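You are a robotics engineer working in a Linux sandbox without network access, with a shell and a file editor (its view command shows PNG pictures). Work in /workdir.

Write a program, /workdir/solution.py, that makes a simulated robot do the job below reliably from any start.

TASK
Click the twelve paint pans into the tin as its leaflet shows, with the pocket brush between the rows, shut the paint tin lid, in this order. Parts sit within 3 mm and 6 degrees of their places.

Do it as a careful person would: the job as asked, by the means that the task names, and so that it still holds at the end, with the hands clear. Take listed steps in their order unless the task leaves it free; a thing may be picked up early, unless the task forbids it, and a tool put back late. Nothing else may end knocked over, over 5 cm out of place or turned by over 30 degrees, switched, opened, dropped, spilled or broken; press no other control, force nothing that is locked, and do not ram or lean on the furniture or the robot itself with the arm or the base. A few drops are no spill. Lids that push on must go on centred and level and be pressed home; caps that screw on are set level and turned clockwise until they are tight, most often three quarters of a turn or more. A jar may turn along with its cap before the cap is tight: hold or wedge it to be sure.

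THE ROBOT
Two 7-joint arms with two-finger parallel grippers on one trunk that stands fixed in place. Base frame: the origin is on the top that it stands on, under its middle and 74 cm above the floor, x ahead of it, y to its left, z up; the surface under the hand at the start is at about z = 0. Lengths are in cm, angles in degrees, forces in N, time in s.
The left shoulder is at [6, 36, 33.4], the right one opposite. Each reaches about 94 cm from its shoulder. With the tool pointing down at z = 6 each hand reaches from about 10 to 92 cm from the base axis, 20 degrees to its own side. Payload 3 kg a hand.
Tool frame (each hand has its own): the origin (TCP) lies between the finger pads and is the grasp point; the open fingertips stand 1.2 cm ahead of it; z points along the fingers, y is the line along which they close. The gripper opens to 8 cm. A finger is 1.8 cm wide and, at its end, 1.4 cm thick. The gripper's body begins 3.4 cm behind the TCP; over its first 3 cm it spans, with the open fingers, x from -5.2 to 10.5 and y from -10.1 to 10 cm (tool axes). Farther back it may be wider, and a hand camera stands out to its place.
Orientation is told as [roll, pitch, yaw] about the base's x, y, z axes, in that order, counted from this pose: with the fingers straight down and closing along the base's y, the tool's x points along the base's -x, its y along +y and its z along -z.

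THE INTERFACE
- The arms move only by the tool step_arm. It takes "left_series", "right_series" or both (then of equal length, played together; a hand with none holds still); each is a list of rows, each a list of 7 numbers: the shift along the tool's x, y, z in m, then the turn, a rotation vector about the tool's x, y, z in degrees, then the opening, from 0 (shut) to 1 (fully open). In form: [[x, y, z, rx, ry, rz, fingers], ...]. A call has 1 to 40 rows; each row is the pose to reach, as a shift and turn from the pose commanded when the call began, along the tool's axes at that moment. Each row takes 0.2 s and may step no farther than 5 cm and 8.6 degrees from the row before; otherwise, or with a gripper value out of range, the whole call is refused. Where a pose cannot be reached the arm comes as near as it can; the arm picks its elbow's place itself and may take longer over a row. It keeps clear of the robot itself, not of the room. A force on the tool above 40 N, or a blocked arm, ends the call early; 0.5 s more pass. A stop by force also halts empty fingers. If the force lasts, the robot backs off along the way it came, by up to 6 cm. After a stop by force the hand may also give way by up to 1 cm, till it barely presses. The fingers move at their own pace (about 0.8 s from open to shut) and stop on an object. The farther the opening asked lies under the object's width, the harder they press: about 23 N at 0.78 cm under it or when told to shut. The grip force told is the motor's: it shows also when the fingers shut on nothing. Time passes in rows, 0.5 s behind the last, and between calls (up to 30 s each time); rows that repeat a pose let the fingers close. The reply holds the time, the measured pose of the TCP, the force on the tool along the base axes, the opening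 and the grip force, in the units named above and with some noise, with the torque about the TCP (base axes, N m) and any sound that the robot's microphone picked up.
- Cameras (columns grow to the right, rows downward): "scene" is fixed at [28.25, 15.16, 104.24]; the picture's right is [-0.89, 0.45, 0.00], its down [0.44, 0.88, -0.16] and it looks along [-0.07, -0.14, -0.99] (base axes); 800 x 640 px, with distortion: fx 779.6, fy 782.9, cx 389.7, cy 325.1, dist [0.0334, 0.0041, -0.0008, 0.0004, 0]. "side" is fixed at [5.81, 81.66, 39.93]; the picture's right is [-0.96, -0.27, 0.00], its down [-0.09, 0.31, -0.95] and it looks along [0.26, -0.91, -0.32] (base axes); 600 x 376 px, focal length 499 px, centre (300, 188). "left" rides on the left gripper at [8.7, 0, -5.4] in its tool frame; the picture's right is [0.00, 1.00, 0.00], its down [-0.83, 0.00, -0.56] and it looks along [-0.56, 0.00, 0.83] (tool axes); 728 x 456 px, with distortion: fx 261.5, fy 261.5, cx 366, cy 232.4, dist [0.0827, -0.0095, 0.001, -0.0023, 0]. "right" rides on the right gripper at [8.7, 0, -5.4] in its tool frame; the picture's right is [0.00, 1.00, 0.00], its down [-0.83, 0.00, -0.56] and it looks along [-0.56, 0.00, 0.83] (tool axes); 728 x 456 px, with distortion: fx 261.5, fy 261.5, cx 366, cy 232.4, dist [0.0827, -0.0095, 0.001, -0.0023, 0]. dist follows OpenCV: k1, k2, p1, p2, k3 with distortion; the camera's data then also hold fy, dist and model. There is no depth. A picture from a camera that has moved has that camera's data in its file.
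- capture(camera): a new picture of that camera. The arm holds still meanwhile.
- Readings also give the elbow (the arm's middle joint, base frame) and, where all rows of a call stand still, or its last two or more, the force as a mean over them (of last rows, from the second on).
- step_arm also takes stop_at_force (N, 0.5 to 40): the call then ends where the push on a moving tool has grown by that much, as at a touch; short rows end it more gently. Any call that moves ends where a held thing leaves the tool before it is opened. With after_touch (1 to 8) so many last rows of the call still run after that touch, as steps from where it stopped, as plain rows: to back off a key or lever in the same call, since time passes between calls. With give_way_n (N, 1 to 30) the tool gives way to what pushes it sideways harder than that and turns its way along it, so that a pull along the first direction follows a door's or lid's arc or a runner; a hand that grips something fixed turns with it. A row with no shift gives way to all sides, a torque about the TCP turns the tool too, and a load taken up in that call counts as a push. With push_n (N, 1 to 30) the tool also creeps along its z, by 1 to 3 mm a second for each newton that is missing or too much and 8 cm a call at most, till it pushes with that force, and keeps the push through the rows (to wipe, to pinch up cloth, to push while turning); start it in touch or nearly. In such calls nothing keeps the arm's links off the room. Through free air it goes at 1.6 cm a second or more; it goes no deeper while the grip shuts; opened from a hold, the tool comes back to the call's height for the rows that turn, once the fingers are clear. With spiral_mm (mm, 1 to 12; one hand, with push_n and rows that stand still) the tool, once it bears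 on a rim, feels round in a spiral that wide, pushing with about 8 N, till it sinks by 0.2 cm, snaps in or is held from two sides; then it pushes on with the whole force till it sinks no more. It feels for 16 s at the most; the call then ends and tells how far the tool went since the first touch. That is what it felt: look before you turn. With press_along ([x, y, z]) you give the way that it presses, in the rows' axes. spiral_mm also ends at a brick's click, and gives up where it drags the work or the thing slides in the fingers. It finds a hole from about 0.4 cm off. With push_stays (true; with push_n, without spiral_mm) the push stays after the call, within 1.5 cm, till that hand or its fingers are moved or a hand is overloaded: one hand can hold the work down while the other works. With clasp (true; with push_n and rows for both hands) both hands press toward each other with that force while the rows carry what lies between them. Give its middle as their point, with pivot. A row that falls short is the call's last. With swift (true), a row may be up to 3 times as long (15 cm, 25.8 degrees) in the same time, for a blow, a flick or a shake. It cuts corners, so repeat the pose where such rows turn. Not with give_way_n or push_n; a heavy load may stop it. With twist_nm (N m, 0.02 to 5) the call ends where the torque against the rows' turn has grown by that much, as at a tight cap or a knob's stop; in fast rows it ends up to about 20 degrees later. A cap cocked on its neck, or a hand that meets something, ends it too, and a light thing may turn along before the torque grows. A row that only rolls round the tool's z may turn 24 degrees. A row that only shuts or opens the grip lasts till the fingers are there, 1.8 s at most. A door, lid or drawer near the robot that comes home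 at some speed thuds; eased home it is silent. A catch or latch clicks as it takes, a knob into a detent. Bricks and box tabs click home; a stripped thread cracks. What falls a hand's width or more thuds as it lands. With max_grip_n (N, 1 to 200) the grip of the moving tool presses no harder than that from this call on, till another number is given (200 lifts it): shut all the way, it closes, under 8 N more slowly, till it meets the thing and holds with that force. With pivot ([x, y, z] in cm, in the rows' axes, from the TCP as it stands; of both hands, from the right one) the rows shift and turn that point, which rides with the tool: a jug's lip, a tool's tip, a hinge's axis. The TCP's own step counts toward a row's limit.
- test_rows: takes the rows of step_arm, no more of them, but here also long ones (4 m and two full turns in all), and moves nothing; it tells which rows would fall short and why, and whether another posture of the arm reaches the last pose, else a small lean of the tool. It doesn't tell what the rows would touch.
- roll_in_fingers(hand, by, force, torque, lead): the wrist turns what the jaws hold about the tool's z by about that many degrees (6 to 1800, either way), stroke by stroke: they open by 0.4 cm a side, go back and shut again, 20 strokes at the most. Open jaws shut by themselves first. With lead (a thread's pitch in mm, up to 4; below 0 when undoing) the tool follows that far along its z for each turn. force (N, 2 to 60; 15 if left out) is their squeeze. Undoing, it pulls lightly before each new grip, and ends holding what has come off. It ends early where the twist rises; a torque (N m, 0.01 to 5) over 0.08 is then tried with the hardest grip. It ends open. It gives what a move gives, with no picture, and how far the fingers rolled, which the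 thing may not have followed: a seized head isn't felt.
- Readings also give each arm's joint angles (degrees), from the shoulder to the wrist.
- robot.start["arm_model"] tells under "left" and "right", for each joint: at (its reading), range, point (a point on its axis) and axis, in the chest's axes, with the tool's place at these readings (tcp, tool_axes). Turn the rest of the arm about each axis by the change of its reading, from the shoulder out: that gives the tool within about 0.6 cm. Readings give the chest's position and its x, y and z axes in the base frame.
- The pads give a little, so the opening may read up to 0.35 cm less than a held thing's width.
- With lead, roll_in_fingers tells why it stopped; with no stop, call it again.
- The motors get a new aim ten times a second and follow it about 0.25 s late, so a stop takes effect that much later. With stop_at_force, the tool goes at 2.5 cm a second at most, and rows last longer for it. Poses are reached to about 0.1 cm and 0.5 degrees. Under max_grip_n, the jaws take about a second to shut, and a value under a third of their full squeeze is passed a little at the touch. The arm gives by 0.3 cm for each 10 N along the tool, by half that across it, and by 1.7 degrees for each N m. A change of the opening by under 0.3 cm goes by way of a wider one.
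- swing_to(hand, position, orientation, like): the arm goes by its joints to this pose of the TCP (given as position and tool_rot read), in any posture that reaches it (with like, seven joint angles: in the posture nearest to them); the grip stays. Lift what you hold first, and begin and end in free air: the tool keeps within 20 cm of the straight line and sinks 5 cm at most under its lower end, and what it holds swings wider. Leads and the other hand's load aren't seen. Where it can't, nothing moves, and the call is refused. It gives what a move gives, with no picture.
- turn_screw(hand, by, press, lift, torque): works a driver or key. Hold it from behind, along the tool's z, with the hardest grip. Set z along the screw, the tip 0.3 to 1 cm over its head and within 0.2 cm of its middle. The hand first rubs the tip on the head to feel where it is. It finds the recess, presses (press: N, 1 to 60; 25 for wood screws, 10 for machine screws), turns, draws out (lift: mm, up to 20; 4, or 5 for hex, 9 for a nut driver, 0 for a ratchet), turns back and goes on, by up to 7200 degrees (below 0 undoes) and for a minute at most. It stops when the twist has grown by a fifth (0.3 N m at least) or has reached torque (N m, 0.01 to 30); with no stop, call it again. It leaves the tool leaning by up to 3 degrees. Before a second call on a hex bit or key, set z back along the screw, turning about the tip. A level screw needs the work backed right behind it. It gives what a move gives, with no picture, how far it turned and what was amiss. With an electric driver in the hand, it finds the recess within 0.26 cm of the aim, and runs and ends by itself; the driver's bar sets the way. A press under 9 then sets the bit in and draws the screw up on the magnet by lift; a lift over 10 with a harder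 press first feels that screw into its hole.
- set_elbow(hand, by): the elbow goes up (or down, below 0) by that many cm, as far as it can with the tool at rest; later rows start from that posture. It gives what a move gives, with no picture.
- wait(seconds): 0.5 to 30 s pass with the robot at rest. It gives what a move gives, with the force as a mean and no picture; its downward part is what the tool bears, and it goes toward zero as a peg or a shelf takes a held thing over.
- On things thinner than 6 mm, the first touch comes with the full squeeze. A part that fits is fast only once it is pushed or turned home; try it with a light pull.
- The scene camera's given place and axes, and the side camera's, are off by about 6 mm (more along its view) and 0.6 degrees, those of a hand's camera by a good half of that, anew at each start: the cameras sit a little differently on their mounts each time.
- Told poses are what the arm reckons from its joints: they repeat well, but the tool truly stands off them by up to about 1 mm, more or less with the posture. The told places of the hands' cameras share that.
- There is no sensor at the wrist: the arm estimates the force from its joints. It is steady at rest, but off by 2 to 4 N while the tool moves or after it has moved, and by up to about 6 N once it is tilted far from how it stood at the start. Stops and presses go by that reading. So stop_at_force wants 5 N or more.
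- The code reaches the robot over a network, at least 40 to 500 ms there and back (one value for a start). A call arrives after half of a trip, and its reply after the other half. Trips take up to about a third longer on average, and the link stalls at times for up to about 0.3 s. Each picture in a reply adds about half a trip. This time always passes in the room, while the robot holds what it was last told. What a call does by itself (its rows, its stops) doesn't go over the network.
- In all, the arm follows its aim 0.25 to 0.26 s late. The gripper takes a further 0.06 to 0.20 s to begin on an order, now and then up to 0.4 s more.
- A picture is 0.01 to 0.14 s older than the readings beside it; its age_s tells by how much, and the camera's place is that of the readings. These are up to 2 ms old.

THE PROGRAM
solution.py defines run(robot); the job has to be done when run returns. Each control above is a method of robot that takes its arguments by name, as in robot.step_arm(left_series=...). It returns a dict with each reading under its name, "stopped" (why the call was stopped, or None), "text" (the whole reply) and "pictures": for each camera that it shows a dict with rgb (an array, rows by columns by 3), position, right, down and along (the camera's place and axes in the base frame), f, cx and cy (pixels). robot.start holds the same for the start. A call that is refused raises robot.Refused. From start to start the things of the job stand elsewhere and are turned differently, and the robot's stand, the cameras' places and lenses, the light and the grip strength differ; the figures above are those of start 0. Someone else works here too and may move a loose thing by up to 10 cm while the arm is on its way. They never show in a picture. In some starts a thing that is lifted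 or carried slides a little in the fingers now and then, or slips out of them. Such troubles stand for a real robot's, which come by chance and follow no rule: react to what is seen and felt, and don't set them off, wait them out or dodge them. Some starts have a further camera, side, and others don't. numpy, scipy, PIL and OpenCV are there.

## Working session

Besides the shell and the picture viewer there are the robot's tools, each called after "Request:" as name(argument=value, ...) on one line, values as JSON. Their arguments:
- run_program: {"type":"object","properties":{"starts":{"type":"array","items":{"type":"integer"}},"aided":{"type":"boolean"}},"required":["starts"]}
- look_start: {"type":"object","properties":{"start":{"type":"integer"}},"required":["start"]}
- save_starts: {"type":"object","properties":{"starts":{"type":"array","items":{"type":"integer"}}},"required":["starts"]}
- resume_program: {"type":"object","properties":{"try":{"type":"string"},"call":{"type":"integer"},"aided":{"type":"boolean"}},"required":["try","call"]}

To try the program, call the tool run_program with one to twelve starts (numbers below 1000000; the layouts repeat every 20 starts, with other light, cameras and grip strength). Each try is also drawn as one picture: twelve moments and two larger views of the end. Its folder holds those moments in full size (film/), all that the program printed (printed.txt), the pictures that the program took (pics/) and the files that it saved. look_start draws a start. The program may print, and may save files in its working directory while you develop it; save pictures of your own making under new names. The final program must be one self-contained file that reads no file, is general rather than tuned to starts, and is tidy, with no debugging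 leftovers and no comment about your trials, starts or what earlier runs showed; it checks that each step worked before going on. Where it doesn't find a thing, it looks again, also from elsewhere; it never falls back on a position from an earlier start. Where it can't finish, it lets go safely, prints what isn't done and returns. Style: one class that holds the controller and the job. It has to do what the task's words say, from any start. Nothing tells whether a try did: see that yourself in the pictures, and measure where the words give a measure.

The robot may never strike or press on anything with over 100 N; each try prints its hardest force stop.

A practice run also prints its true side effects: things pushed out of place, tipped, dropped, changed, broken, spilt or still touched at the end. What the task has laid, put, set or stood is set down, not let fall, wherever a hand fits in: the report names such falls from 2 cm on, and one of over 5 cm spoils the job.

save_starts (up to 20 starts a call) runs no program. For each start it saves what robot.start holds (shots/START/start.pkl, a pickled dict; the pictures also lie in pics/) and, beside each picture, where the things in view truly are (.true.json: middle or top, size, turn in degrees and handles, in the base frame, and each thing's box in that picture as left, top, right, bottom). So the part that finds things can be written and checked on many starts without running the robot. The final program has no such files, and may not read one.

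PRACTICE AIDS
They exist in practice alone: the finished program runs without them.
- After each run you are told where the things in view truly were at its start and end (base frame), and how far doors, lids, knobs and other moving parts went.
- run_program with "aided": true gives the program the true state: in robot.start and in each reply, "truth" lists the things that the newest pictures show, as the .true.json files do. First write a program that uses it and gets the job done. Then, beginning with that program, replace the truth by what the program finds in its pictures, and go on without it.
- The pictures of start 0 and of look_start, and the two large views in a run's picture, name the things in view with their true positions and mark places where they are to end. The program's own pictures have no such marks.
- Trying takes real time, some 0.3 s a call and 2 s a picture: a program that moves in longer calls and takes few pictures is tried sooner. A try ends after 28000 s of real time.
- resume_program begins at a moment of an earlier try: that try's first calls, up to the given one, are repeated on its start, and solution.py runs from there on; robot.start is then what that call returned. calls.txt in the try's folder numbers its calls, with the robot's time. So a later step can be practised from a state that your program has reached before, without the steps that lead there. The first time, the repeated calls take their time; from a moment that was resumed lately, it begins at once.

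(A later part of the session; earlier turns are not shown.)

```bash
cd /workdir; ls; ls dev; wc -l dev/main.py; sed -n 1,420p dev/main.py
```

```text
dev
pics
runs
shots
solution.py
start0
base.py
e1.py
e10.py
e11.py
e2.py
e3.py
e4.py
e5.py
e6.py
e7.py
e8.py
e9.py
ed.py
geo.py
log.py
main.py
main_v1.py
main_v2.py
mont.py
off.py
res.py
t1.py
t10.py
t2.py
t3.py
t4.py
t5.py
t6.py
t7.py
t8.py
t9.py
vis.py
1123 dev/main.py
"""Click twelve paint pans into their tin as its leaflet shows, add the brush, shut the lid.

Lengths are in cm and angles in degrees. A pose is [x, y, z, roll, pitch, yaw]. A thing's pose is
that of its middle, with its x along its length. The tin's pose lies under its middle at z = 0,
with its x toward the hinge. In a hand's pose z points from the fingers to the wrist, and the
camera sits on the side of -x. One hand works at a time while the other is parked.
"""
from collections import Counter
from functools import cache
from itertools import islice, product
from types import SimpleNamespace

import cv2
import numpy as np
from scipy.optimize import linear_sum_assignment
from scipy.spatial.transform import Rotation

# The robot.
SIDES = {"left": 1, "right": -1}
SHOULDER = np.array([6.0, 36.0, 33.4])
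POSE_TO_TOOL = np.diag([-1.0, 1.0, -1.0])
FINGERTIP = 1.2        # how far the fingers reach past the TCP
TRAVEL_Z = 14.0        # an empty hand passes over the open lid at this height
STANDOFF = 11.7        # a hand comes in to a grip along its fingers from this far

# The paint set.
BOARD_Z, FLOOR_Z, SEATED_Z, RIM_Z, SHUT_LID_Z = 0.8, 1.24, 2.3, 1.9, 2.86
BOARD_X, BOARD_Y = (-10.5, 19.5), 40.0
TIN_HALF = (5.7, 7.6)
ROW_X, SLOT_PITCH = 2.8, 2.22
HINGE_X, LID_OPEN, LID_TAB = 5.8, 125.0, (12.3, 0.7)
PAN_HALF, BRUSH_HALF = np.array([1.5, 0.95, 0.55]), np.array([6.0, 0.5, 0.5])
HANDLE_X = (-5.85, -0.83) # the brush's red handle; its x points to the gold cap
BRUSH = "brush"
OVERTURNED = {            # half sizes of a pan that shows no paint from above
    "pan upside down": PAN_HALF, "pan on its side": PAN_HALF[[0, 2, 1]], "pan on end": PAN_HALF[[1, 2, 0]],
}
PAINTS = {                # red, green and blue as parts of the board's own colour
    "yellow": (1.20, 1.22, 0.42), "orange": (1.20, 0.72, 0.42), "red": (1.01, 0.35, 0.41),
    "pink": (1.20, 0.64, 1.21), "purple": (0.59, 0.43, 1.10), "blue": (0.37, 0.51, 1.31),
    "teal": (0.32, 0.89, 1.11), "green": (0.44, 0.86, 0.48), "beige": (1.10, 1.04, 0.85),
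    "brown": (0.60, 0.41, 0.42), "grey": (0.69, 0.80, 1.07), "black": (0.32, 0.35, 0.44),
}
WHITE = (0.95, 1.1, 1.45) # a bare face of a pan is paler than this
BOARD_OVER_PAPER = np.array([0.88, 0.76, 0.60])


# ---------------------------------------------------------------------------------- geometry

def matrix(pose):
    return Rotation.from_euler("xyz", pose[3:], degrees=True).as_matrix()


def place(pose, points):
    """Points given in a pose's frame, in the base frame."""
    return np.asarray(points, float) @ matrix(pose).T + pose[:3]


def local(pose, points):
    """Points given in the base frame, in a pose's frame."""
    return (points - pose[:3]) @ matrix(pose)


def at_height(pose, z):
    return np.r_[pose[:2], z, pose[3:]]


def backed(pose, by):
    """A hand's pose drawn back along its fingers."""
    return np.r_[place(pose, [0, 0, by]), pose[3:]]


def wrapped(angle, period=360):
    return (angle + period / 2) % period - period / 2


def along(start, way, step, swing):
    """Poses from start through those of way, at most step cm and swing degrees apart."""
    poses = []
    for end in way:
        change = np.abs(end - start)
        count = np.ceil(max(np.linalg.norm(change[:3]) / step, change[3:].sum() / swing, 1))
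        poses += list(np.linspace(start, end, int(count) + 1)[1:])
        start = end
    return poses


def grid(xs, ys, zs):
    return np.array(list(product(xs, ys, zs)), float)


def spaced(half, step):
    return np.linspace(-half, half, int(2 * half / step) + 2)


def border(half_x, half_y, step, trim):
    """Points on a level rectangle's sides, short of its corners, and their outward normals."""
    ends = grid((-half_x, half_x), spaced(half_y - trim, step), [0])
    sides = grid(spaced(half_x - trim, step), (-half_y, half_y), [0])
    normals = np.vstack([np.sign(ends) * [1, 0, 0], np.sign(sides) * [0, 1, 0]])
    return np.vstack([ends, sides]), normals


def half_size(name):
    return BRUSH_HALF if name == BRUSH else OVERTURNED.get(name, PAN_HALF)


def strain(hand, pose):
    """About how far a pose lies outside the space where that arm moves with its elbow up."""
    side, up = SIDES[hand], matrix(pose)[:, 2]
    arm = pose[:3] + 20.7 * up - SHOULDER * [1, side, 1]
    outward = arm - up * (arm @ up)
    stretch = np.linalg.norm(arm - 8.8 * outward / np.linalg.norm(outward))
    twist = side * (np.degrees(np.arctan2(arm[1], arm[0])) - pose[5])
    past_trunk = (pose[:3] + 9 * up) @ [-1.15, -side, 0]
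    excess = (23.3 - stretch, stretch - 68, past_trunk, (twist - 190) / 10, (-95 - twist) / 10)
    return sum(max(0.0, amount) for amount in excess)


# ------------------------------------------------------------------------------------ vision
# An outline is a solid's edge: for each sample some candidate points, of which the camera sees
# the outermost, and a level normal that points away from the solid.

def tin_outline():
    points, out = border(*TIN_HALF, 0.3, 1.2)
    up = np.array([0, 0, 1.0])
    low = np.vstack([points - 0.29 * out + FLOOR_Z * up, points + BOARD_Z * up])
    high = np.vstack([points - 0.115 * out, points]) + RIM_Z * up
    return np.stack([low, high]), np.vstack([-out, out])


def paint_outline():
    points, out = border(1.435, 0.885, 0.2, 0.2)
    return points[None] + [0, 0, 0.58], out


def handle_outline():
    tip, neck = HANDLE_X
    arc = np.radians(np.linspace(-80, 80, 17))
    ring = np.c_[0 * arc, np.sin(arc), np.cos(arc)]
    flanks = grid(np.linspace(tip + 0.8, neck - 0.3, 12), (-1, 1), [0])
    sides = flanks * [1, 0, 0] + 0.5 * (ring[:, None, [0, 2, 1]] * (flanks * [0, 1, 0] + [0, 0, 1]))
    cuff = np.broadcast_to(0.5 * ring[6:11] + [neck, 0, 0], (len(arc), 5, 3))
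    end = grid([tip], (-0.1, 0, 0.1), [0]) + 0.3 * ring[:, None, [0, 0, 1]]
    normals = np.vstack([flanks * [0, 1, 0], [[1, 0, 0]] * 5, [[-1, 0, 0]] * 3])
    return np.concatenate([sides, cuff, end], axis=1), normals


TIN_OUTLINE, PAINT_OUTLINE, HANDLE_OUTLINE = tin_outline(), paint_outline(), handle_outline()
LEVEL_SLACK = [0.6, 0.6, 0.01, 0, 0, 10]    # for the fit of a thing that lies level at a known height


def outline_of(name):
    return HANDLE_OUTLINE if name == BRUSH else PAINT_OUTLINE


def camera(view, mount=None):
    """The camera's true place and axes: the told ones, corrected by how it sits on its mount."""
    mount = view.mount if mount is None else mount
    return view.position + mount[:3] @ view.axes, matrix(mount).T @ view.axes


def project(view, points, mount=None):
    eye, axes = camera(view, mount)
    seen = (points - eye) @ axes.T
    x, y = (np.clip(seen[..., k] / np.maximum(seen[..., 2], 0.1), -2, 2) for k in (0, 1))
    k1, k2, p1, p2, k3 = view.distortion
    r = x * x + y * y
    scale = 1 + r * (k1 + r * (k2 + r * k3))
    bent = np.stack([x * scale + 2 * p1 * x * y + p2 * (r + 2 * x * x),
                     y * scale + 2 * p2 * x * y + p1 * (r + 2 * y * y)], axis=-1)
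    return bent @ view.lens[:2, :2] + view.lens[:2, 2]


def land(view, pixels, z):
    """Where the rays through these pixels meet the level z."""
    flat = cv2.undistortPointsIter(pixels.reshape(-1, 1, 2).astype(float), view.lens,
                                   view.distortion, None, None, (3, 30, 1e-4))[:, 0]
    eye, axes = camera(view)
    rays = np.c_[flat, np.ones(len(flat))] @ axes
    return eye + rays * (z - eye[2]) / np.minimum(rays[:, 2:], -1e-3)


def sample(image, pixels):
    pixels = np.atleast_2d(pixels.astype(np.float32).T).T
    return cv2.remap(image, pixels[..., 0], pixels[..., 1], cv2.INTER_CUBIC,
                     borderMode=cv2.BORDER_REPLICATE)


def visible(view, pixels):
    columns, rows = np.clip(np.rint(pixels), 0, np.array(view.hidden.shape[::-1]) - 1).T.astype(int)
    return view.hidden[rows, columns] == 0


def hide(view, corners):
    """Mark what the body with these corners covers in the picture."""
    ahead = corners[(corners - view.position) @ view.axes[2] > 1]
    if len(ahead):
        hull = cv2.convexHull(np.rint(project(view, ahead)).astype(np.int32))
        cv2.fillConvexPoly(view.hidden, hull, 1)


def contours(mask):
    return cv2.findContours(mask.astype(np.uint8), cv2.RETR_LIST, cv2.CHAIN_APPROX_NONE)[0]


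def even_patches(view, least):
    """The contour and colour of each patch of one colour, at ever laxer bounds on evenness."""
    smooth = cv2.GaussianBlur(view.rgb, (0, 0), 0.8)
    slope = np.sqrt((cv2.Sobel(smooth, -1, 1, 0) ** 2 + cv2.Sobel(smooth, -1, 0, 1) ** 2).sum(2)) / 8
    disc = cv2.getStructuringElement(cv2.MORPH_ELLIPSE, (5, 5))
    for bound in (2.5, 4, 6.5, 10):
        even = ((slope < bound) & (view.hidden == 0)).astype(np.uint8)
        count, labels, boxes, _ = cv2.connectedComponentsWithStats(even, connectivity=4)
        for label in range(1, count):
            x, y, width, height, area = boxes[label]
            if least <= area <= 15000:
                patch = labels[y:y + height, x:x + width] == label
                grown = cv2.dilate(np.pad(patch, 3).astype(np.uint8), disc)
                colour = np.median(view.rgb[y:y + height, x:x + width][patch], axis=0)
                yield max(contours(grown), key=len)[:, 0] + [x - 3, y - 3], colour


def oblong(points):
    """The least rectangle round points: middle, heading, length, width, and how full it is."""
    flat = points[:, :2].astype(np.float32)
    middle, (length, width), heading = cv2.minAreaRect(flat)
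    if length < width:
        length, width, heading = width, length, heading + 90
    fill = cv2.contourArea(flat) / max(length * width, 1e-6)
    return np.array(middle), wrapped(heading, 180), length, width, fill


def paint_misfit(colour):
    """How unlike each paint a colour is, given as parts of the board's, with some shade allowed."""
    paints = np.array(list(PAINTS.values()))
    shade = np.clip(paints @ colour / (paints ** 2).sum(1), 0.8, 1.15)[:, None]
    return np.linalg.norm(colour / shade - paints, axis=1) + 0.3 * np.abs(shade[:, 0] - 1)


def trace(view, outline, colour, pose, mount, reach):
    """Seek, within reach pixels of an outline, where the picture turns paler than a colour."""
    candidates, normals = outline
    pixels = project(view, place(pose, candidates), mount)
    lengthwise = project(view, place(pose, candidates[0] + 0.02 * np.cross([0, 0, 1], normals)), mount)
    outside = project(view, place(pose, candidates[0] + 0.02 * normals), mount)
    tangent = lengthwise - pixels[0]
    tangent /= np.linalg.norm(tangent, axis=1, keepdims=True) + 1e-9
    normal = tangent[:, ::-1] * [1, -1]
    normal *= np.sign(((outside - pixels[0]) * normal).sum(1, keepdims=True))
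    chosen = (pixels * normal).sum(2).argmax(0), np.arange(len(normals))
    pixels = pixels[chosen]

    steps = np.arange(-reach - 1, reach + 1.1, 0.25)
    lines = pixels[:, None] + steps[:, None] * normal[:, None]
    profile = sum(sample(view.rgb, lines + k * tangent[:, None]) for k in (-1, 0, 1)) / 3
    paler = np.linalg.norm(np.maximum(profile - colour, 0), axis=2)
    rise = paler[:, 4:] - paler[:, :-4]
    best = (rise[:, 2:-2] * (1 - 0.3 * (steps[4:-4] / reach) ** 2)).argmax(1) + 2
    before, peak, after = (rise[chosen[1], best + k] for k in (-2, 0, 2))
    between = np.clip((before - after) / (2 * np.minimum(before - 2 * peak + after, -1e-6)), -1, 1)
    found = pixels + (steps[best + 2] + between / 2)[:, None] * normal
    seen = visible(view, pixels) & visible(view, found)
    keep = seen & (peak > 5)
    return candidates[chosen][keep], found[keep], normal[keep], seen.sum()


def fit(views, outline, colour, pose, slack, reaches, mount_slack=0.0):
    """Move an outline from a pose till it lies on the edges in the views.

    slack tells how far each number of the pose may be off, 0 holding it. The result has the pose,
    the camera's mount, and the share of the visible outline that lies on an edge.
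    """
    prior = np.r_[pose, views[0].mount, 0.42]    # last: pixels by which blur shrinks a dark solid
    slack = np.r_[slack, [mount_slack] * 6, 0.15]
    free = np.flatnonzero(slack)
    guess = prior.copy()
    for reach in reaches:
        edges = [trace(view, outline, colour, guess[:6], guess[6:12], reach) for view in views]

        def misses(trial):
            return np.concatenate([
                ((project(view, place(trial[:6], points), trial[6:12]) - found) * normal).sum(1)
                for view, (points, found, normal, _) in zip(views, edges)]) - trial[12]

        for _ in range(4):
            miss = misses(guess)
            slope = np.array([misses(guess + 1e-3 * np.eye(13)[k]) - miss for k in free]) / 1e-3
            pull = slope * 2 / (1 + (4 * miss / reach) ** 2)
            guess[free] -= np.linalg.solve(pull @ slope.T + np.diag(slack[free] ** -2.0),
                                           pull @ miss + (guess - prior)[free] / slack[free] ** 2)
    seen = max(sum(edge[3] for edge in edges), 0.35 * len(views) * len(outline[1]))
    agreeing = (np.abs(misses(guess)) < 0.9).sum() / seen
    return SimpleNamespace(pose=guess[:6], mount=guess[6:12], agreeing=agreeing)


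class PaintTinJob:
    """The controller and the job. A step that cannot be done raises RuntimeError."""

    def __init__(self, robot):
        self.robot = robot
        self.reading = robot.start
        self.hand = None
        self.aim = {hand: np.r_[robot.start[f"{hand}_position"], robot.start[f"{hand}_tool_rot"]]
                    for hand in SIDES}
        self.opening = {hand: robot.start[f"{hand}_grip_width"] for hand in SIDES}
        self.level = dict.fromkeys(SIDES, 0.0)                # by how much each arm's z reads high
        self.mount = {hand: np.zeros(6) for hand in SIDES}    # how each camera sits on its mount
        self.sideways = {hand: [] for hand in SIDES}          # how far off centre held things appear
        self.sounds = []
        self.tin = None
        self.leaflet = np.zeros((0, 3))    # points on the leaflet, to keep clear of
        self.slots = {}                    # each thing's place, as a pose in the tin's frame
        self.things = {}                   # each thing's pose as last seen
        self.colours = {}                  # each thing's colour as last seen
        self.nudges = Counter()            # by thing, since it was last taken
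        self.failures = Counter()          # by kind of grip
        self.held = None
        self.last_at = None                # where a thing last left the fingers
        self.done = set()
        self.lid_shut = False

    # ------------------------------------------------------------------------------ the job

    def run(self):
        try:
            self.get_ready()
            self.fill_tin()
            self.shut_lid()
        except (RuntimeError, self.robot.Refused) as trouble:
            print(f"Stopped: {trouble}")
        try:
            self.set_down()
            self.park()
        except (RuntimeError, self.robot.Refused) as trouble:
            print(f"The hand could not be parked: {trouble}")
        missing = [name for name in [*PAINTS, BRUSH] if name not in self.done]
        if missing:
            print("Not in place:", ", ".join(missing))
        print("The tin is filled and shut." if self.lid_shut else "The lid is not shut.")

    def get_ready(self):
        for hand in SIDES:
            self.hand = hand
            self.park()
        self.find_tin()
        self.calibrate()
        self.use("left")
        self.calibrate()
        self.read_leaflet()

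    def fill_tin(self):
        """Put in the pans, then the brush, going back to whatever a check finds amiss."""
        for names in (list(PAINTS), [*PAINTS, BRUSH]):
            for _ in range(45):
                pending = [name for name in names if name not in self.done]
                if not pending and self.inspect():
                    break
                if pending:
                    self.advance([name for name in pending if name != BRUSH] or pending)
            else:
                raise RuntimeError("too many tries went wrong")

    def advance(self, pending):
        """Bring one of the pending things nearer to its place."""
        pending = self.search(pending)
        for name in pending:
            if name in self.slots and self.almost_in(name) and self.nudges[name] < 3:
                return self.nudge(name)
        plan = self.choose(pending)
        self.nudges[plan.name] = 0
        if not (self.home_in(plan) and self.take(plan) and self.carry(plan)):
            self.failures[plan.kind] += 1
        elif plan.final:
            self.put_in(plan)
        else:
            self.set_down()

    # ----------------------------------------------------------------------- the controller

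    def pose(self):
        """Where the working hand is, its yaw counted on past half a turn like the commanded one."""
        pose = np.r_[self.reading[f"{self.hand}_position"], self.reading[f"{self.hand}_tool_rot"]]
        pose[2] -= self.level[self.hand]
        pose[5] = self.aim[self.hand][5] + wrapped(pose[5] - self.aim[self.hand][5])
        return pose

    def width(self):
        return self.reading[f"{self.hand}_grip_width"]

    def series(self, poses, openings):
        """The rows that lead through poses, as the argument of step_arm or test_rows."""
        start = self.aim[self.hand]
        axes = matrix(start) @ POSE_TO_TOOL
        rows, turn = [], np.zeros(3)
        for pose, opening in zip(poses, openings):
            before = turn
            turn = Rotation.from_matrix(axes.T @ matrix(pose) @ POSE_TO_TOOL).as_rotvec(degrees=True)
            if np.linalg.norm(turn - before) > 180:    # count on past half a turn
                turn = turn * (1 - 360 / np.linalg.norm(turn))
            rows.append([*(pose[:3] - start[:3]) @ axes / 100, *turn, min(opening / 8, 1)])
        return {f"{self.hand}_series": np.array(rows).tolist()}

    def reaches(self, *way):
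        poses = along(self.aim[self.hand], way, 40, 60)
        reply = self.robot.test_rows(**self.series(poses, [self.opening[self.hand]] * len(poses)))
        return "every row is in reach" in reply["text"]

    def play(self, poses, openings, **options):
        """Run a row for each pose, and tell whether the hand got through them."""
        for first in range(0, len(poses), 20):
            rows = slice(first, first + 20)
            self.reading = self.robot.step_arm(**self.series(poses[rows], openings[rows]), **options)
            self.aim[self.hand], self.opening[self.hand] = poses[rows][-1], openings[rows][-1]
            self.sounds += [line for line in self.reading["text"].splitlines() if "heard" in line]
            cut_short = self.reading["stopped"] or "out of reach" in self.reading["text"]
            if cut_short or "push_n" in options:
                self.aim[self.hand] = self.pose()
            if cut_short:
                return False
```

```bash
cd /workdir; sed -n 420,800p dev/main.py
```

```text
                return False
        return True

    def move(self, *way, opening=None, step=4.0, **options):
        poses = along(self.aim[self.hand], way, step, 8)
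        opening = self.opening[self.hand] if opening is None else opening
        return self.play(poses, [opening] * len(poses), **options)

    def set_fingers(self, opening):
        self.move(self.aim[self.hand], self.aim[self.hand], opening=opening)

    def rise(self, by):
        return self.move(at_height(self.aim[self.hand], self.aim[self.hand][2] + by))

    def touch(self, z, force, step=0.15):
        """Go straight down, to z at most, and tell whether something was met on the way."""
        return not self.move(at_height(self.aim[self.hand], z), step=step, stop_at_force=force)

    def way_to(self, pose):
        """An empty hand's way to a pose, over everything on the board."""
        here = self.aim[self.hand]
        if np.abs(pose - here)[[0, 1, 3, 4, 5]].max() < 1:
            return [pose]
        return [at_height(here, max(here[2], TRAVEL_Z)), at_height(pose, max(pose[2], TRAVEL_Z)), pose]

    def travel(self, pose, opening=None):
        """Take the empty hand to a pose if the arm reaches it, and tell whether it got there."""
        way = self.way_to(pose)
        return self.reaches(*way) and self.move(*way, pose, opening=opening)

    def visit(self, pose, opening=None):
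        """Bring a hand to a pose: the one for which it is easier, else the other."""
        for hand in sorted(SIDES, key=lambda hand: (strain(hand, pose), hand != self.hand)):
            self.use(hand)
            if self.travel(pose, opening):
                return True
        return False

    def park(self):
        """Take the working hand out to its own side, with the elbow up."""
        side, here = SIDES[self.hand], self.aim[self.hand]
        self.move(at_height(here, np.clip(here[2], TRAVEL_Z, 28)))
        ahead = np.array([44, here[1], 26, 0, 0, 0.0])
        aside = np.array([44, 54 * side, 26, 0, 0, 20.0 * side])
        for _ in range(3):
            if self.move(ahead, aside, opening=8):
                self.reading = self.robot.set_elbow(hand=self.hand, by=20)
                self.aim[self.hand] = self.pose()
                return
            self.reading = self.robot.set_elbow(hand=self.hand, by=20)
            self.aim[self.hand] = self.pose()
        raise RuntimeError(f"the {self.hand} arm does not get out of the way")

    def use(self, hand):
        if hand != self.hand:
            self.park()
            self.hand = hand

    def look(self, mask_fingers=True):
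        """A view through the working hand's camera."""
        picture = self.robot.capture(camera=self.hand)["pictures"][self.hand]
        view = SimpleNamespace(
            rgb=picture["rgb"].astype(np.float32),
            hidden=np.pad(np.zeros(np.subtract(picture["rgb"].shape[:2], 6), np.uint8), 3,
                          constant_values=1),
            position=np.subtract(picture["position"], [0, 0, self.level[self.hand]]),
            axes=np.array([picture["right"], picture["down"], picture["along"]], float),
            lens=np.array([[picture["f"], 0, picture["cx"]],
                           [0, picture.get("fy", picture["f"]), picture["cy"]], [0, 0, 1]], float),
            distortion=np.array(picture.get("dist", np.zeros(5)), float),
            mount=self.mount[self.hand])
        if mask_fingers:
            self.hide_fingers(view)
        return view

    def hide_fingers(self, view):
        gap = self.width() / 2
        finger = np.vstack([grid((-1.1, 1.1), (gap - 0.1, gap + 1.7), [-FINGERTIP - 0.1]),
                            grid((-2.0, 2.0), (gap - 0.1, gap + 3.6), [3.4])])
        for side in (1, -1):
            hide(view, place(self.pose(), finger * [1, side, 1]))

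    # ------------------------------------------------------------------------------- seeing

    def by_tin(self, x, y, z, roll=0.0, pitch=0.0, yaw=0.0):
        """A pose given in the tin's frame."""
        return np.r_[place(self.tin, [x, y, z]), roll, pitch, yaw + self.tin[5]]

    def goal(self, name):
        return self.by_tin(*self.slots[name])

    def offset(self, name):
        """How far a thing is shifted and turned from its place."""
        off = self.things[name] - self.goal(name)
        return np.linalg.norm(off[:2]), abs(wrapped(off[5], 360 if name == BRUSH else 180))

    def almost_in(self, name):
        """Whether a thing lies so near its place that it can be slid in."""
        shift, turn = self.offset(name)
        if name == BRUSH:
            return abs(local(self.tin, self.things[name][:3])[0]) < 0.8 and shift < 1.6 and turn < 10
        return shift < 0.7 and turn < 12 and self.things[name][2] + PAN_HALF[2] < SEATED_Z + 0.6

    def support(self, point):
        """The height of the tin's floor, the board or the table under a point."""
        x, y, _ = local(self.tin, np.r_[point[:2], 0])
        if abs(x) < TIN_HALF[0] + 0.3 and abs(y) < TIN_HALF[1] + 0.3:
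            return FLOOR_Z
        return BOARD_Z if BOARD_X[0] < x < BOARD_X[1] and abs(y) < BOARD_Y else 0.0

    def find_tin(self):
        """Look about for a pale oblong of the tin's size inside a dark wall."""
        for x, y in product((36, 50), (-5, -25, 15)):
            if not self.visit(np.array([x, y, 25, 0, 20, 0.0]), opening=8):
                continue
            view = self.look()
            for bound in range(60, 220, 20):
                for contour in contours(cv2.GaussianBlur(view.rgb[..., 2], (0, 0), 1) > bound):
                    if len(contour) < 150:
                        continue
                    middle, heading, length, width, fill = oblong(land(view, contour, FLOOR_Z))
                    if abs(length - 14.6) < 1.3 and abs(width - 10.8) < 1.3 and fill > 0.85:
                        pose = np.r_[middle, 0, 0, 0, wrapped(heading + 90, 180)]
                        tin = fit([view], TIN_OUTLINE, 0, pose, [1, 1, 0.5, 0, 0, 5], (6, 3, 2))
                        if tin.agreeing > 0.6:
                            self.tin = at_height(tin.pose, 0)
                            return
        raise RuntimeError("the tin was not found")

    def calibrate(self):
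        """Feel the height of the tin's rim, then find from views of the tin how the camera sits."""
        side = SIDES[self.hand]
        x, y = 1.0, -side * (TIN_HALF[1] - 0.1)
        rim = RIM_Z + FINGERTIP
        if not self.travel(self.by_tin(x, y, rim + 1), opening=0) or not self.touch(rim - 1, 6):
            raise RuntimeError("the tin's rim was not felt")
        error = self.pose()[2] - rim
        self.level[self.hand] += error
        self.aim[self.hand] = self.aim[self.hand] - [0, 0, error, 0, 0, 0]
        self.rise(2)

        views, tin = [], None
        for pose in (self.by_tin(2, -3 * side, 9), self.by_tin(-1, -3 * side, 10, yaw=-90 * side),
                     self.by_tin(-1, -3 * side, 10, yaw=-180 * side),
                     self.by_tin(6, -16 * side, 15, pitch=20)):
            if self.travel(pose, opening=8):
                views.append(self.look())
                tin = fit(views, TIN_OUTLINE, 0, self.tin, [0.5, 0.5, 0, 0, 0, 1], (24, 12, 6, 3, 2), 0.35)
                self.tin = tin.pose
                for view in views:
                    view.mount = self.mount[self.hand] = tin.mount
        if len(views) < 3 or tin.agreeing < 0.6:
            raise RuntimeError(f"the {self.hand} camera does not agree with the tin's shape")

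    def refit_tin(self, view):
        """Measure the tin anew: it has play in its blocks, and the arm's error shifts with its pose."""
        covered = SimpleNamespace(**{**vars(view), "hidden": view.hidden.copy()})
        for name, pose in self.things.items():
            hide(covered, place(pose, grid(*((-half, half) for half in half_size(name) + 0.15))))
        tin = fit([covered], TIN_OUTLINE, 0, self.tin, [0.3, 0.3, 0.05, 0, 0, 1], (7, 4, 2))
        if tin.agreeing > 0.55:
            self.tin = at_height(tin.pose, 0)
        return tin.agreeing > 0.55

    def read_leaflet(self):
        """Learn each thing's place from the leaflet that stands behind the tin, lid side up."""
        for x, y, pitch in ((10, 0, -35), (13, 8, -40), (13, -8, -40), (8, 0, -45)):
            if self.visit(self.by_tin(x, y, 26, pitch=pitch), opening=8) \
                    and self.read_patches(self.look()):
                return
        raise RuntimeError("the leaflet could not be read")

    def read_patches(self, view):
        paper = np.percentile(view.rgb[view.hidden == 0], 95, axis=0)
        middles, misfits = [], []
        for contour, colour in even_patches(view, 300):
            middle, _, length, width, fill = oblong(contour)
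            if fill > 0.8 and length < 2.2 * width and colour.min() < 0.75 * paper.min() \
                    and all(np.linalg.norm(middle - other) > 10 for other in middles):
                middles.append(middle)
                misfits.append(paint_misfit(colour / paper / BOARD_OVER_PAPER))
        if len(middles) < len(PAINTS):
            return False
        patches = np.array(middles)[linear_sum_assignment(np.array(misfits).T)[1]]

        # The camera is upside down: the row by the lid is the lower one, and +y is to the right.
        by_height = np.argsort(-patches[:, 1])
        order = np.concatenate([row[np.argsort(-patches[row, 0])] for row in np.split(by_height, 2)])
        cells = grid((1, -1), np.arange(2.5, -3, -1), [0])
        printed = cells * [4.9, 5.5, 0]
        _, turn, shift = cv2.solvePnP(printed, patches[order], view.lens, view.distortion)
        expected = cv2.projectPoints(printed, turn, shift, view.lens, view.distortion)[0][:, 0]
        if np.abs(expected - patches[order]).max() > 6:
            return False
        eye, axes = camera(view)
        sheet = grid(np.arange(-14, 20), spaced(22, 1.5), [0])
        self.leaflet = (sheet @ cv2.Rodrigues(turn)[0].T + shift.T) @ axes + eye

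        for index, (row, column, _) in zip(order, cells):
            self.slots[list(PAINTS)[index]] = (ROW_X * row, SLOT_PITCH * column, SEATED_Z - PAN_HALF[2])
        drawn = cv2.projectPoints(grid([0], (-10.5, 10.5), [0]), turn, shift, view.lens, view.distortion)
        right_end, left_end = sample(cv2.blur(view.rgb, (7, 5)), drawn[0])[:, 0, 1]
        self.slots[BRUSH] = (0, 0, FLOOR_Z + BRUSH_HALF[2], 0, 0, 90 if left_end > right_end else -90)
        return True

    def board_colour(self, view, near):
        """The board's colour in a view, taken from round about a point."""
        spots = grid(np.arange(BOARD_X[0] + 1, BOARD_X[1], 1.5), spaced(BOARD_Y - 1, 1.5), [BOARD_Z])
        spots = place(self.tin, spots[(np.abs(spots[:, 1]) > 9) | (spots[:, 0] < -7)])
        spots = spots[visible(view, project(view, spots))]
        if len(spots) == 0:
            return np.median(view.rgb, axis=(0, 1))
        nearest = spots[np.argsort(np.linalg.norm(spots - near, axis=1))[:90]]
        return np.median(sample(view.rgb, project(view, nearest)[None])[0], axis=0)

    def measure_pan(self, views, pose, colour):
        """A pan lies flat outside the tin if it seems to, else at any height and tilt."""
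        loose = fit(views, PAINT_OUTLINE, colour, pose, [0.6, 0.6, 0.3 * len(views), 5, 5, 10], (6, 3, 2))
        support = self.support(loose.pose)
        if support == FLOOR_Z:
            return loose
        start = np.r_[pose[:2], support + PAN_HALF[2], 0, 0, pose[5]]
        flat = fit(views, PAINT_OUTLINE, colour, start, LEVEL_SLACK, (7, 3, 2))
        raised = len(views) > 1 and abs(loose.pose[2] - start[2]) > 0.35
        return loose if raised or flat.agreeing < min(0.75, loose.agreeing) else flat

    def measure_brush(self, views, pose, colour):
        """The brush shows its height poorly, so it is taken to rest on what lies under its middle."""
        obstacles = self.obstacles(but=BRUSH)
        for _ in range(2):
            under = obstacles[(np.abs(local(at_height(pose, 0), obstacles)) < [2.5, 0.7, 3.5]).all(1), 2]
            start = at_height(pose, max([self.support(pose), *under]) + BRUSH_HALF[2])
            brush = fit(views, HANDLE_OUTLINE, colour, start, LEVEL_SLACK, (9, 4, 2))
            pose = brush.pose
        return brush

    def footprint(self, view, contour, top):
        """A contour as an oblong, for a thing with its top so high above whatever it lies on."""
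        z = top + self.support(land(view, contour.mean(axis=0), BOARD_Z + top)[0])
        return (z, *oblong(land(view, contour, z)))

    def scan(self, view, overturned=False):
        """Note the pans and the brush that a view shows from near enough. Returns their poses."""
        found = {}
        for corners in (self.lid(), self.leaflet):
            hide(view, corners)
        for name, pose, colour, score in [*self.pans_in(view), *self.brushes_in(view),
                                          *(self.overturned_in(view) if overturned else ())]:
            near = np.linalg.norm(pose[:3] - view.position) < 33 and pose[0] > 9
            if near and (name not in found or score > found[name][0]):
                found[name] = score, pose, colour
        for name, (_, pose, colour) in found.items():
            if name not in self.done:
                self.things[name], self.colours[name] = pose, colour
        return {name: pose for name, (_, pose, _) in found.items()}

    def pans_in(self, view):
        taken = []
        for contour, colour in even_patches(view, 40):
            z, middle, heading, length, width, fill = self.footprint(view, contour, 2 * PAN_HALF[2])
            if not (2.1 < length < 3.6 and 1.2 < width < 2.3 and fill > 0.75) \
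                    or any(np.linalg.norm(middle - other) < 1 for other in taken):
                continue
            pose = np.r_[middle, z - PAN_HALF[2], 0, 0, heading]
            misfit = paint_misfit(colour / self.board_colour(view, pose[:3]))
            if misfit.min() > 0.35:
                continue
            name = list(PAINTS)[misfit.argmin()]
            pan = self.measure_pan([view], pose, colour)
            edge, out = PAINT_OUTLINE
            rim = sample(view.rgb, project(view, place(pan.pose, edge[0] + 0.05 * out))[None])[0]
            if pan.agreeing > 0.7 and np.mean(rim[:, 2] > colour.min() + 12) > 0.55:
                taken.append(middle)
                yield name, pan.pose, colour, pan.agreeing - misfit.min()

    def overturned_in(self, view):
        """White faces of a pan's size."""
        for contour, colour in even_patches(view, 40):
            for name, half in OVERTURNED.items():
                z, middle, heading, length, width, fill = self.footprint(view, contour, 2 * half[2])
                misfit = np.hypot(length / 2 / half[0] - 0.94, width / 2 / half[1] - 0.94)
                if misfit < 0.22 and fill > 0.8:
                    pose = np.r_[middle, z - half[2], 0, 0, heading]
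                    if (colour / self.board_colour(view, pose[:3]) > WHITE).all():
                        yield name, pose, colour, -misfit

    def brushes_in(self, view):
        red, green, blue = cv2.split(cv2.GaussianBlur(view.rgb, (0, 0), 0.8))
        handle = (green < 0.55 * red) & (green < 1.5 * blue + 8) & (view.hidden == 0)
        for contour in contours(cv2.morphologyEx(handle.astype(np.uint8), cv2.MORPH_CLOSE, np.ones((3, 3)))):
            z, middle, heading, length, width, _ = self.footprint(view, contour[:, 0], BRUSH_HALF[2])
            if not (4.0 < length < 6.8 and 0.5 < width < 1.9):
                continue
            poses = [np.r_[place(np.r_[middle, z, 0, 0, yaw], [-np.mean(HANDLE_X), 0, 0]), 0, 0, yaw]
                     for yaw in (heading, wrapped(heading + 180))]
            caps = [self.colour_along(view, pose, 0.0, 5.0) for pose in poses]
            pose = poses[int(np.argmin([cap[2] / (cap[0] + 1) for cap in caps]))]
            colour = self.colour_along(view, pose, HANDLE_X[0] + 1, HANDLE_X[1] - 1)
            brush = self.measure_brush([view], pose, colour)
            if brush.agreeing > 0.6:
                yield BRUSH, brush.pose, colour, brush.agreeing

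    @staticmethod
    def colour_along(view, pose, start, end):
        """The colour of the strip from start to end along a thing's middle."""
        strip = place(pose, grid(np.linspace(start, end, 12), (-0.2, 0, 0.2), [0]))
        return np.median(sample(view.rgb, project(view, strip)[None])[0], axis=0)

    def search(self, names):
        """Look over the board, from one place after another, till these things are found.

        Returns the names to work on next. A pan that has fallen and lies overturned comes first
        if it is in the tin, else last, when there is room to roll it over.
        """
        stands = [(6, 0, 15), (6, -18, 15), (6, 18, 15), (13, -20, 17), (13, 20, 17), (8, -32, 17),
                  (8, 32, 17), (2, -10, 17), (2, 10, 17), (14, 0, 22), (6, -18, 21), (6, 18, 21)]
        if self.last_at is not None:
            x, y, _ = local(self.tin, self.last_at)
            stands = [(x + 6, y, 14), *sorted(stands, key=lambda stand: abs(stand[1] - y))]
        for stand in stands:
            if sum(name in self.things for name in [*names, *OVERTURNED]) >= len(names):
                break
            if self.visit(self.by_tin(*stand, pitch=20), opening=8):
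                self.scan(self.look(), overturned=self.last_at is not None)
        found = [name for name in names if name in self.things]
        overturned = [name for name in OVERTURNED if name in self.things]
        if len(found) == len(names):
            for name in overturned:
                del self.things[name]
            return names
        if not overturned:
            raise RuntimeError("not found: " + ", ".join(name for name in names if name not in found))
        in_tin = [name for name in overturned if self.support(self.things[name]) == FLOOR_Z]
        return in_tin or found or overturned

    def inspect(self):
        """Look into the tin, and tell whether everything that was put in still sits in its place."""
        wrong = set(self.done)
        for pose in (self.by_tin(5, 0, 13, pitch=15), self.by_tin(6, -3, 16, pitch=20),
                     self.by_tin(6, 3, 11, pitch=20)):
            if wrong and self.visit(pose, opening=8):
                view = self.look()
                self.refit_tin(view)
                wrong = {name for name in wrong if not self.shows_in_place(view, name)}
        for name in wrong:
            del self.things[name]
        self.done -= wrong
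        return not wrong

    def shows_in_place(self, view, name):
        goal = self.goal(name)
        seen = fit([view], outline_of(name), self.colours[name], goal, LEVEL_SLACK, (6, 3, 2))
        if name != BRUSH:
            colour = self.colour_along(view, goal + [0, 0, PAN_HALF[2], 0, 0, 0], -1, 1)
            if list(PAINTS)[paint_misfit(colour / self.board_colour(view, goal[:3])).argmin()] != name:
                return False
        off = seen.pose - goal
        return seen.agreeing > 0.55 and np.linalg.norm(off[:2]) < 0.22 and abs(off[5]) < 4

    # ----------------------------------------------------------------------------- planning

    def lid(self):
        """Points on the open lid."""
        sheet = grid(-np.linspace(0, LID_TAB[0], 20), spaced(TIN_HALF[1], 1), (0, LID_TAB[1]))
        return place(self.by_tin(HINGE_X, 0, RIM_Z, pitch=LID_OPEN), sheet)

    def obstacles(self, but):
        """Points on the tin and its blocks, the open lid, the leaflet and all things but one."""
        rim = border(*TIN_HALF, 0.4, 0)[0] + [0, 0, RIM_Z]
        blocks = border(TIN_HALF[0] + 0.9, TIN_HALF[1] + 0.9, 0.4, 0)[0] + [0, 0, BOARD_Z + 0.5]
        clouds = [place(self.tin, rim), place(self.tin, blocks), self.lid(), self.leaflet]
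        for name, pose in self.things.items():
            x, y, z = half_size(name)
            if name != but:
                clouds.append(place(pose, grid(spaced(x, 0.4), spaced(y, 0.4), [z])))
        return np.vstack(clouds)

    @staticmethod
    def clear(obstacles, pose, opening, load=None):
        """Whether the hand, with the box of a load under its fingers, keeps off the obstacles."""
        gap = opening / 2
```

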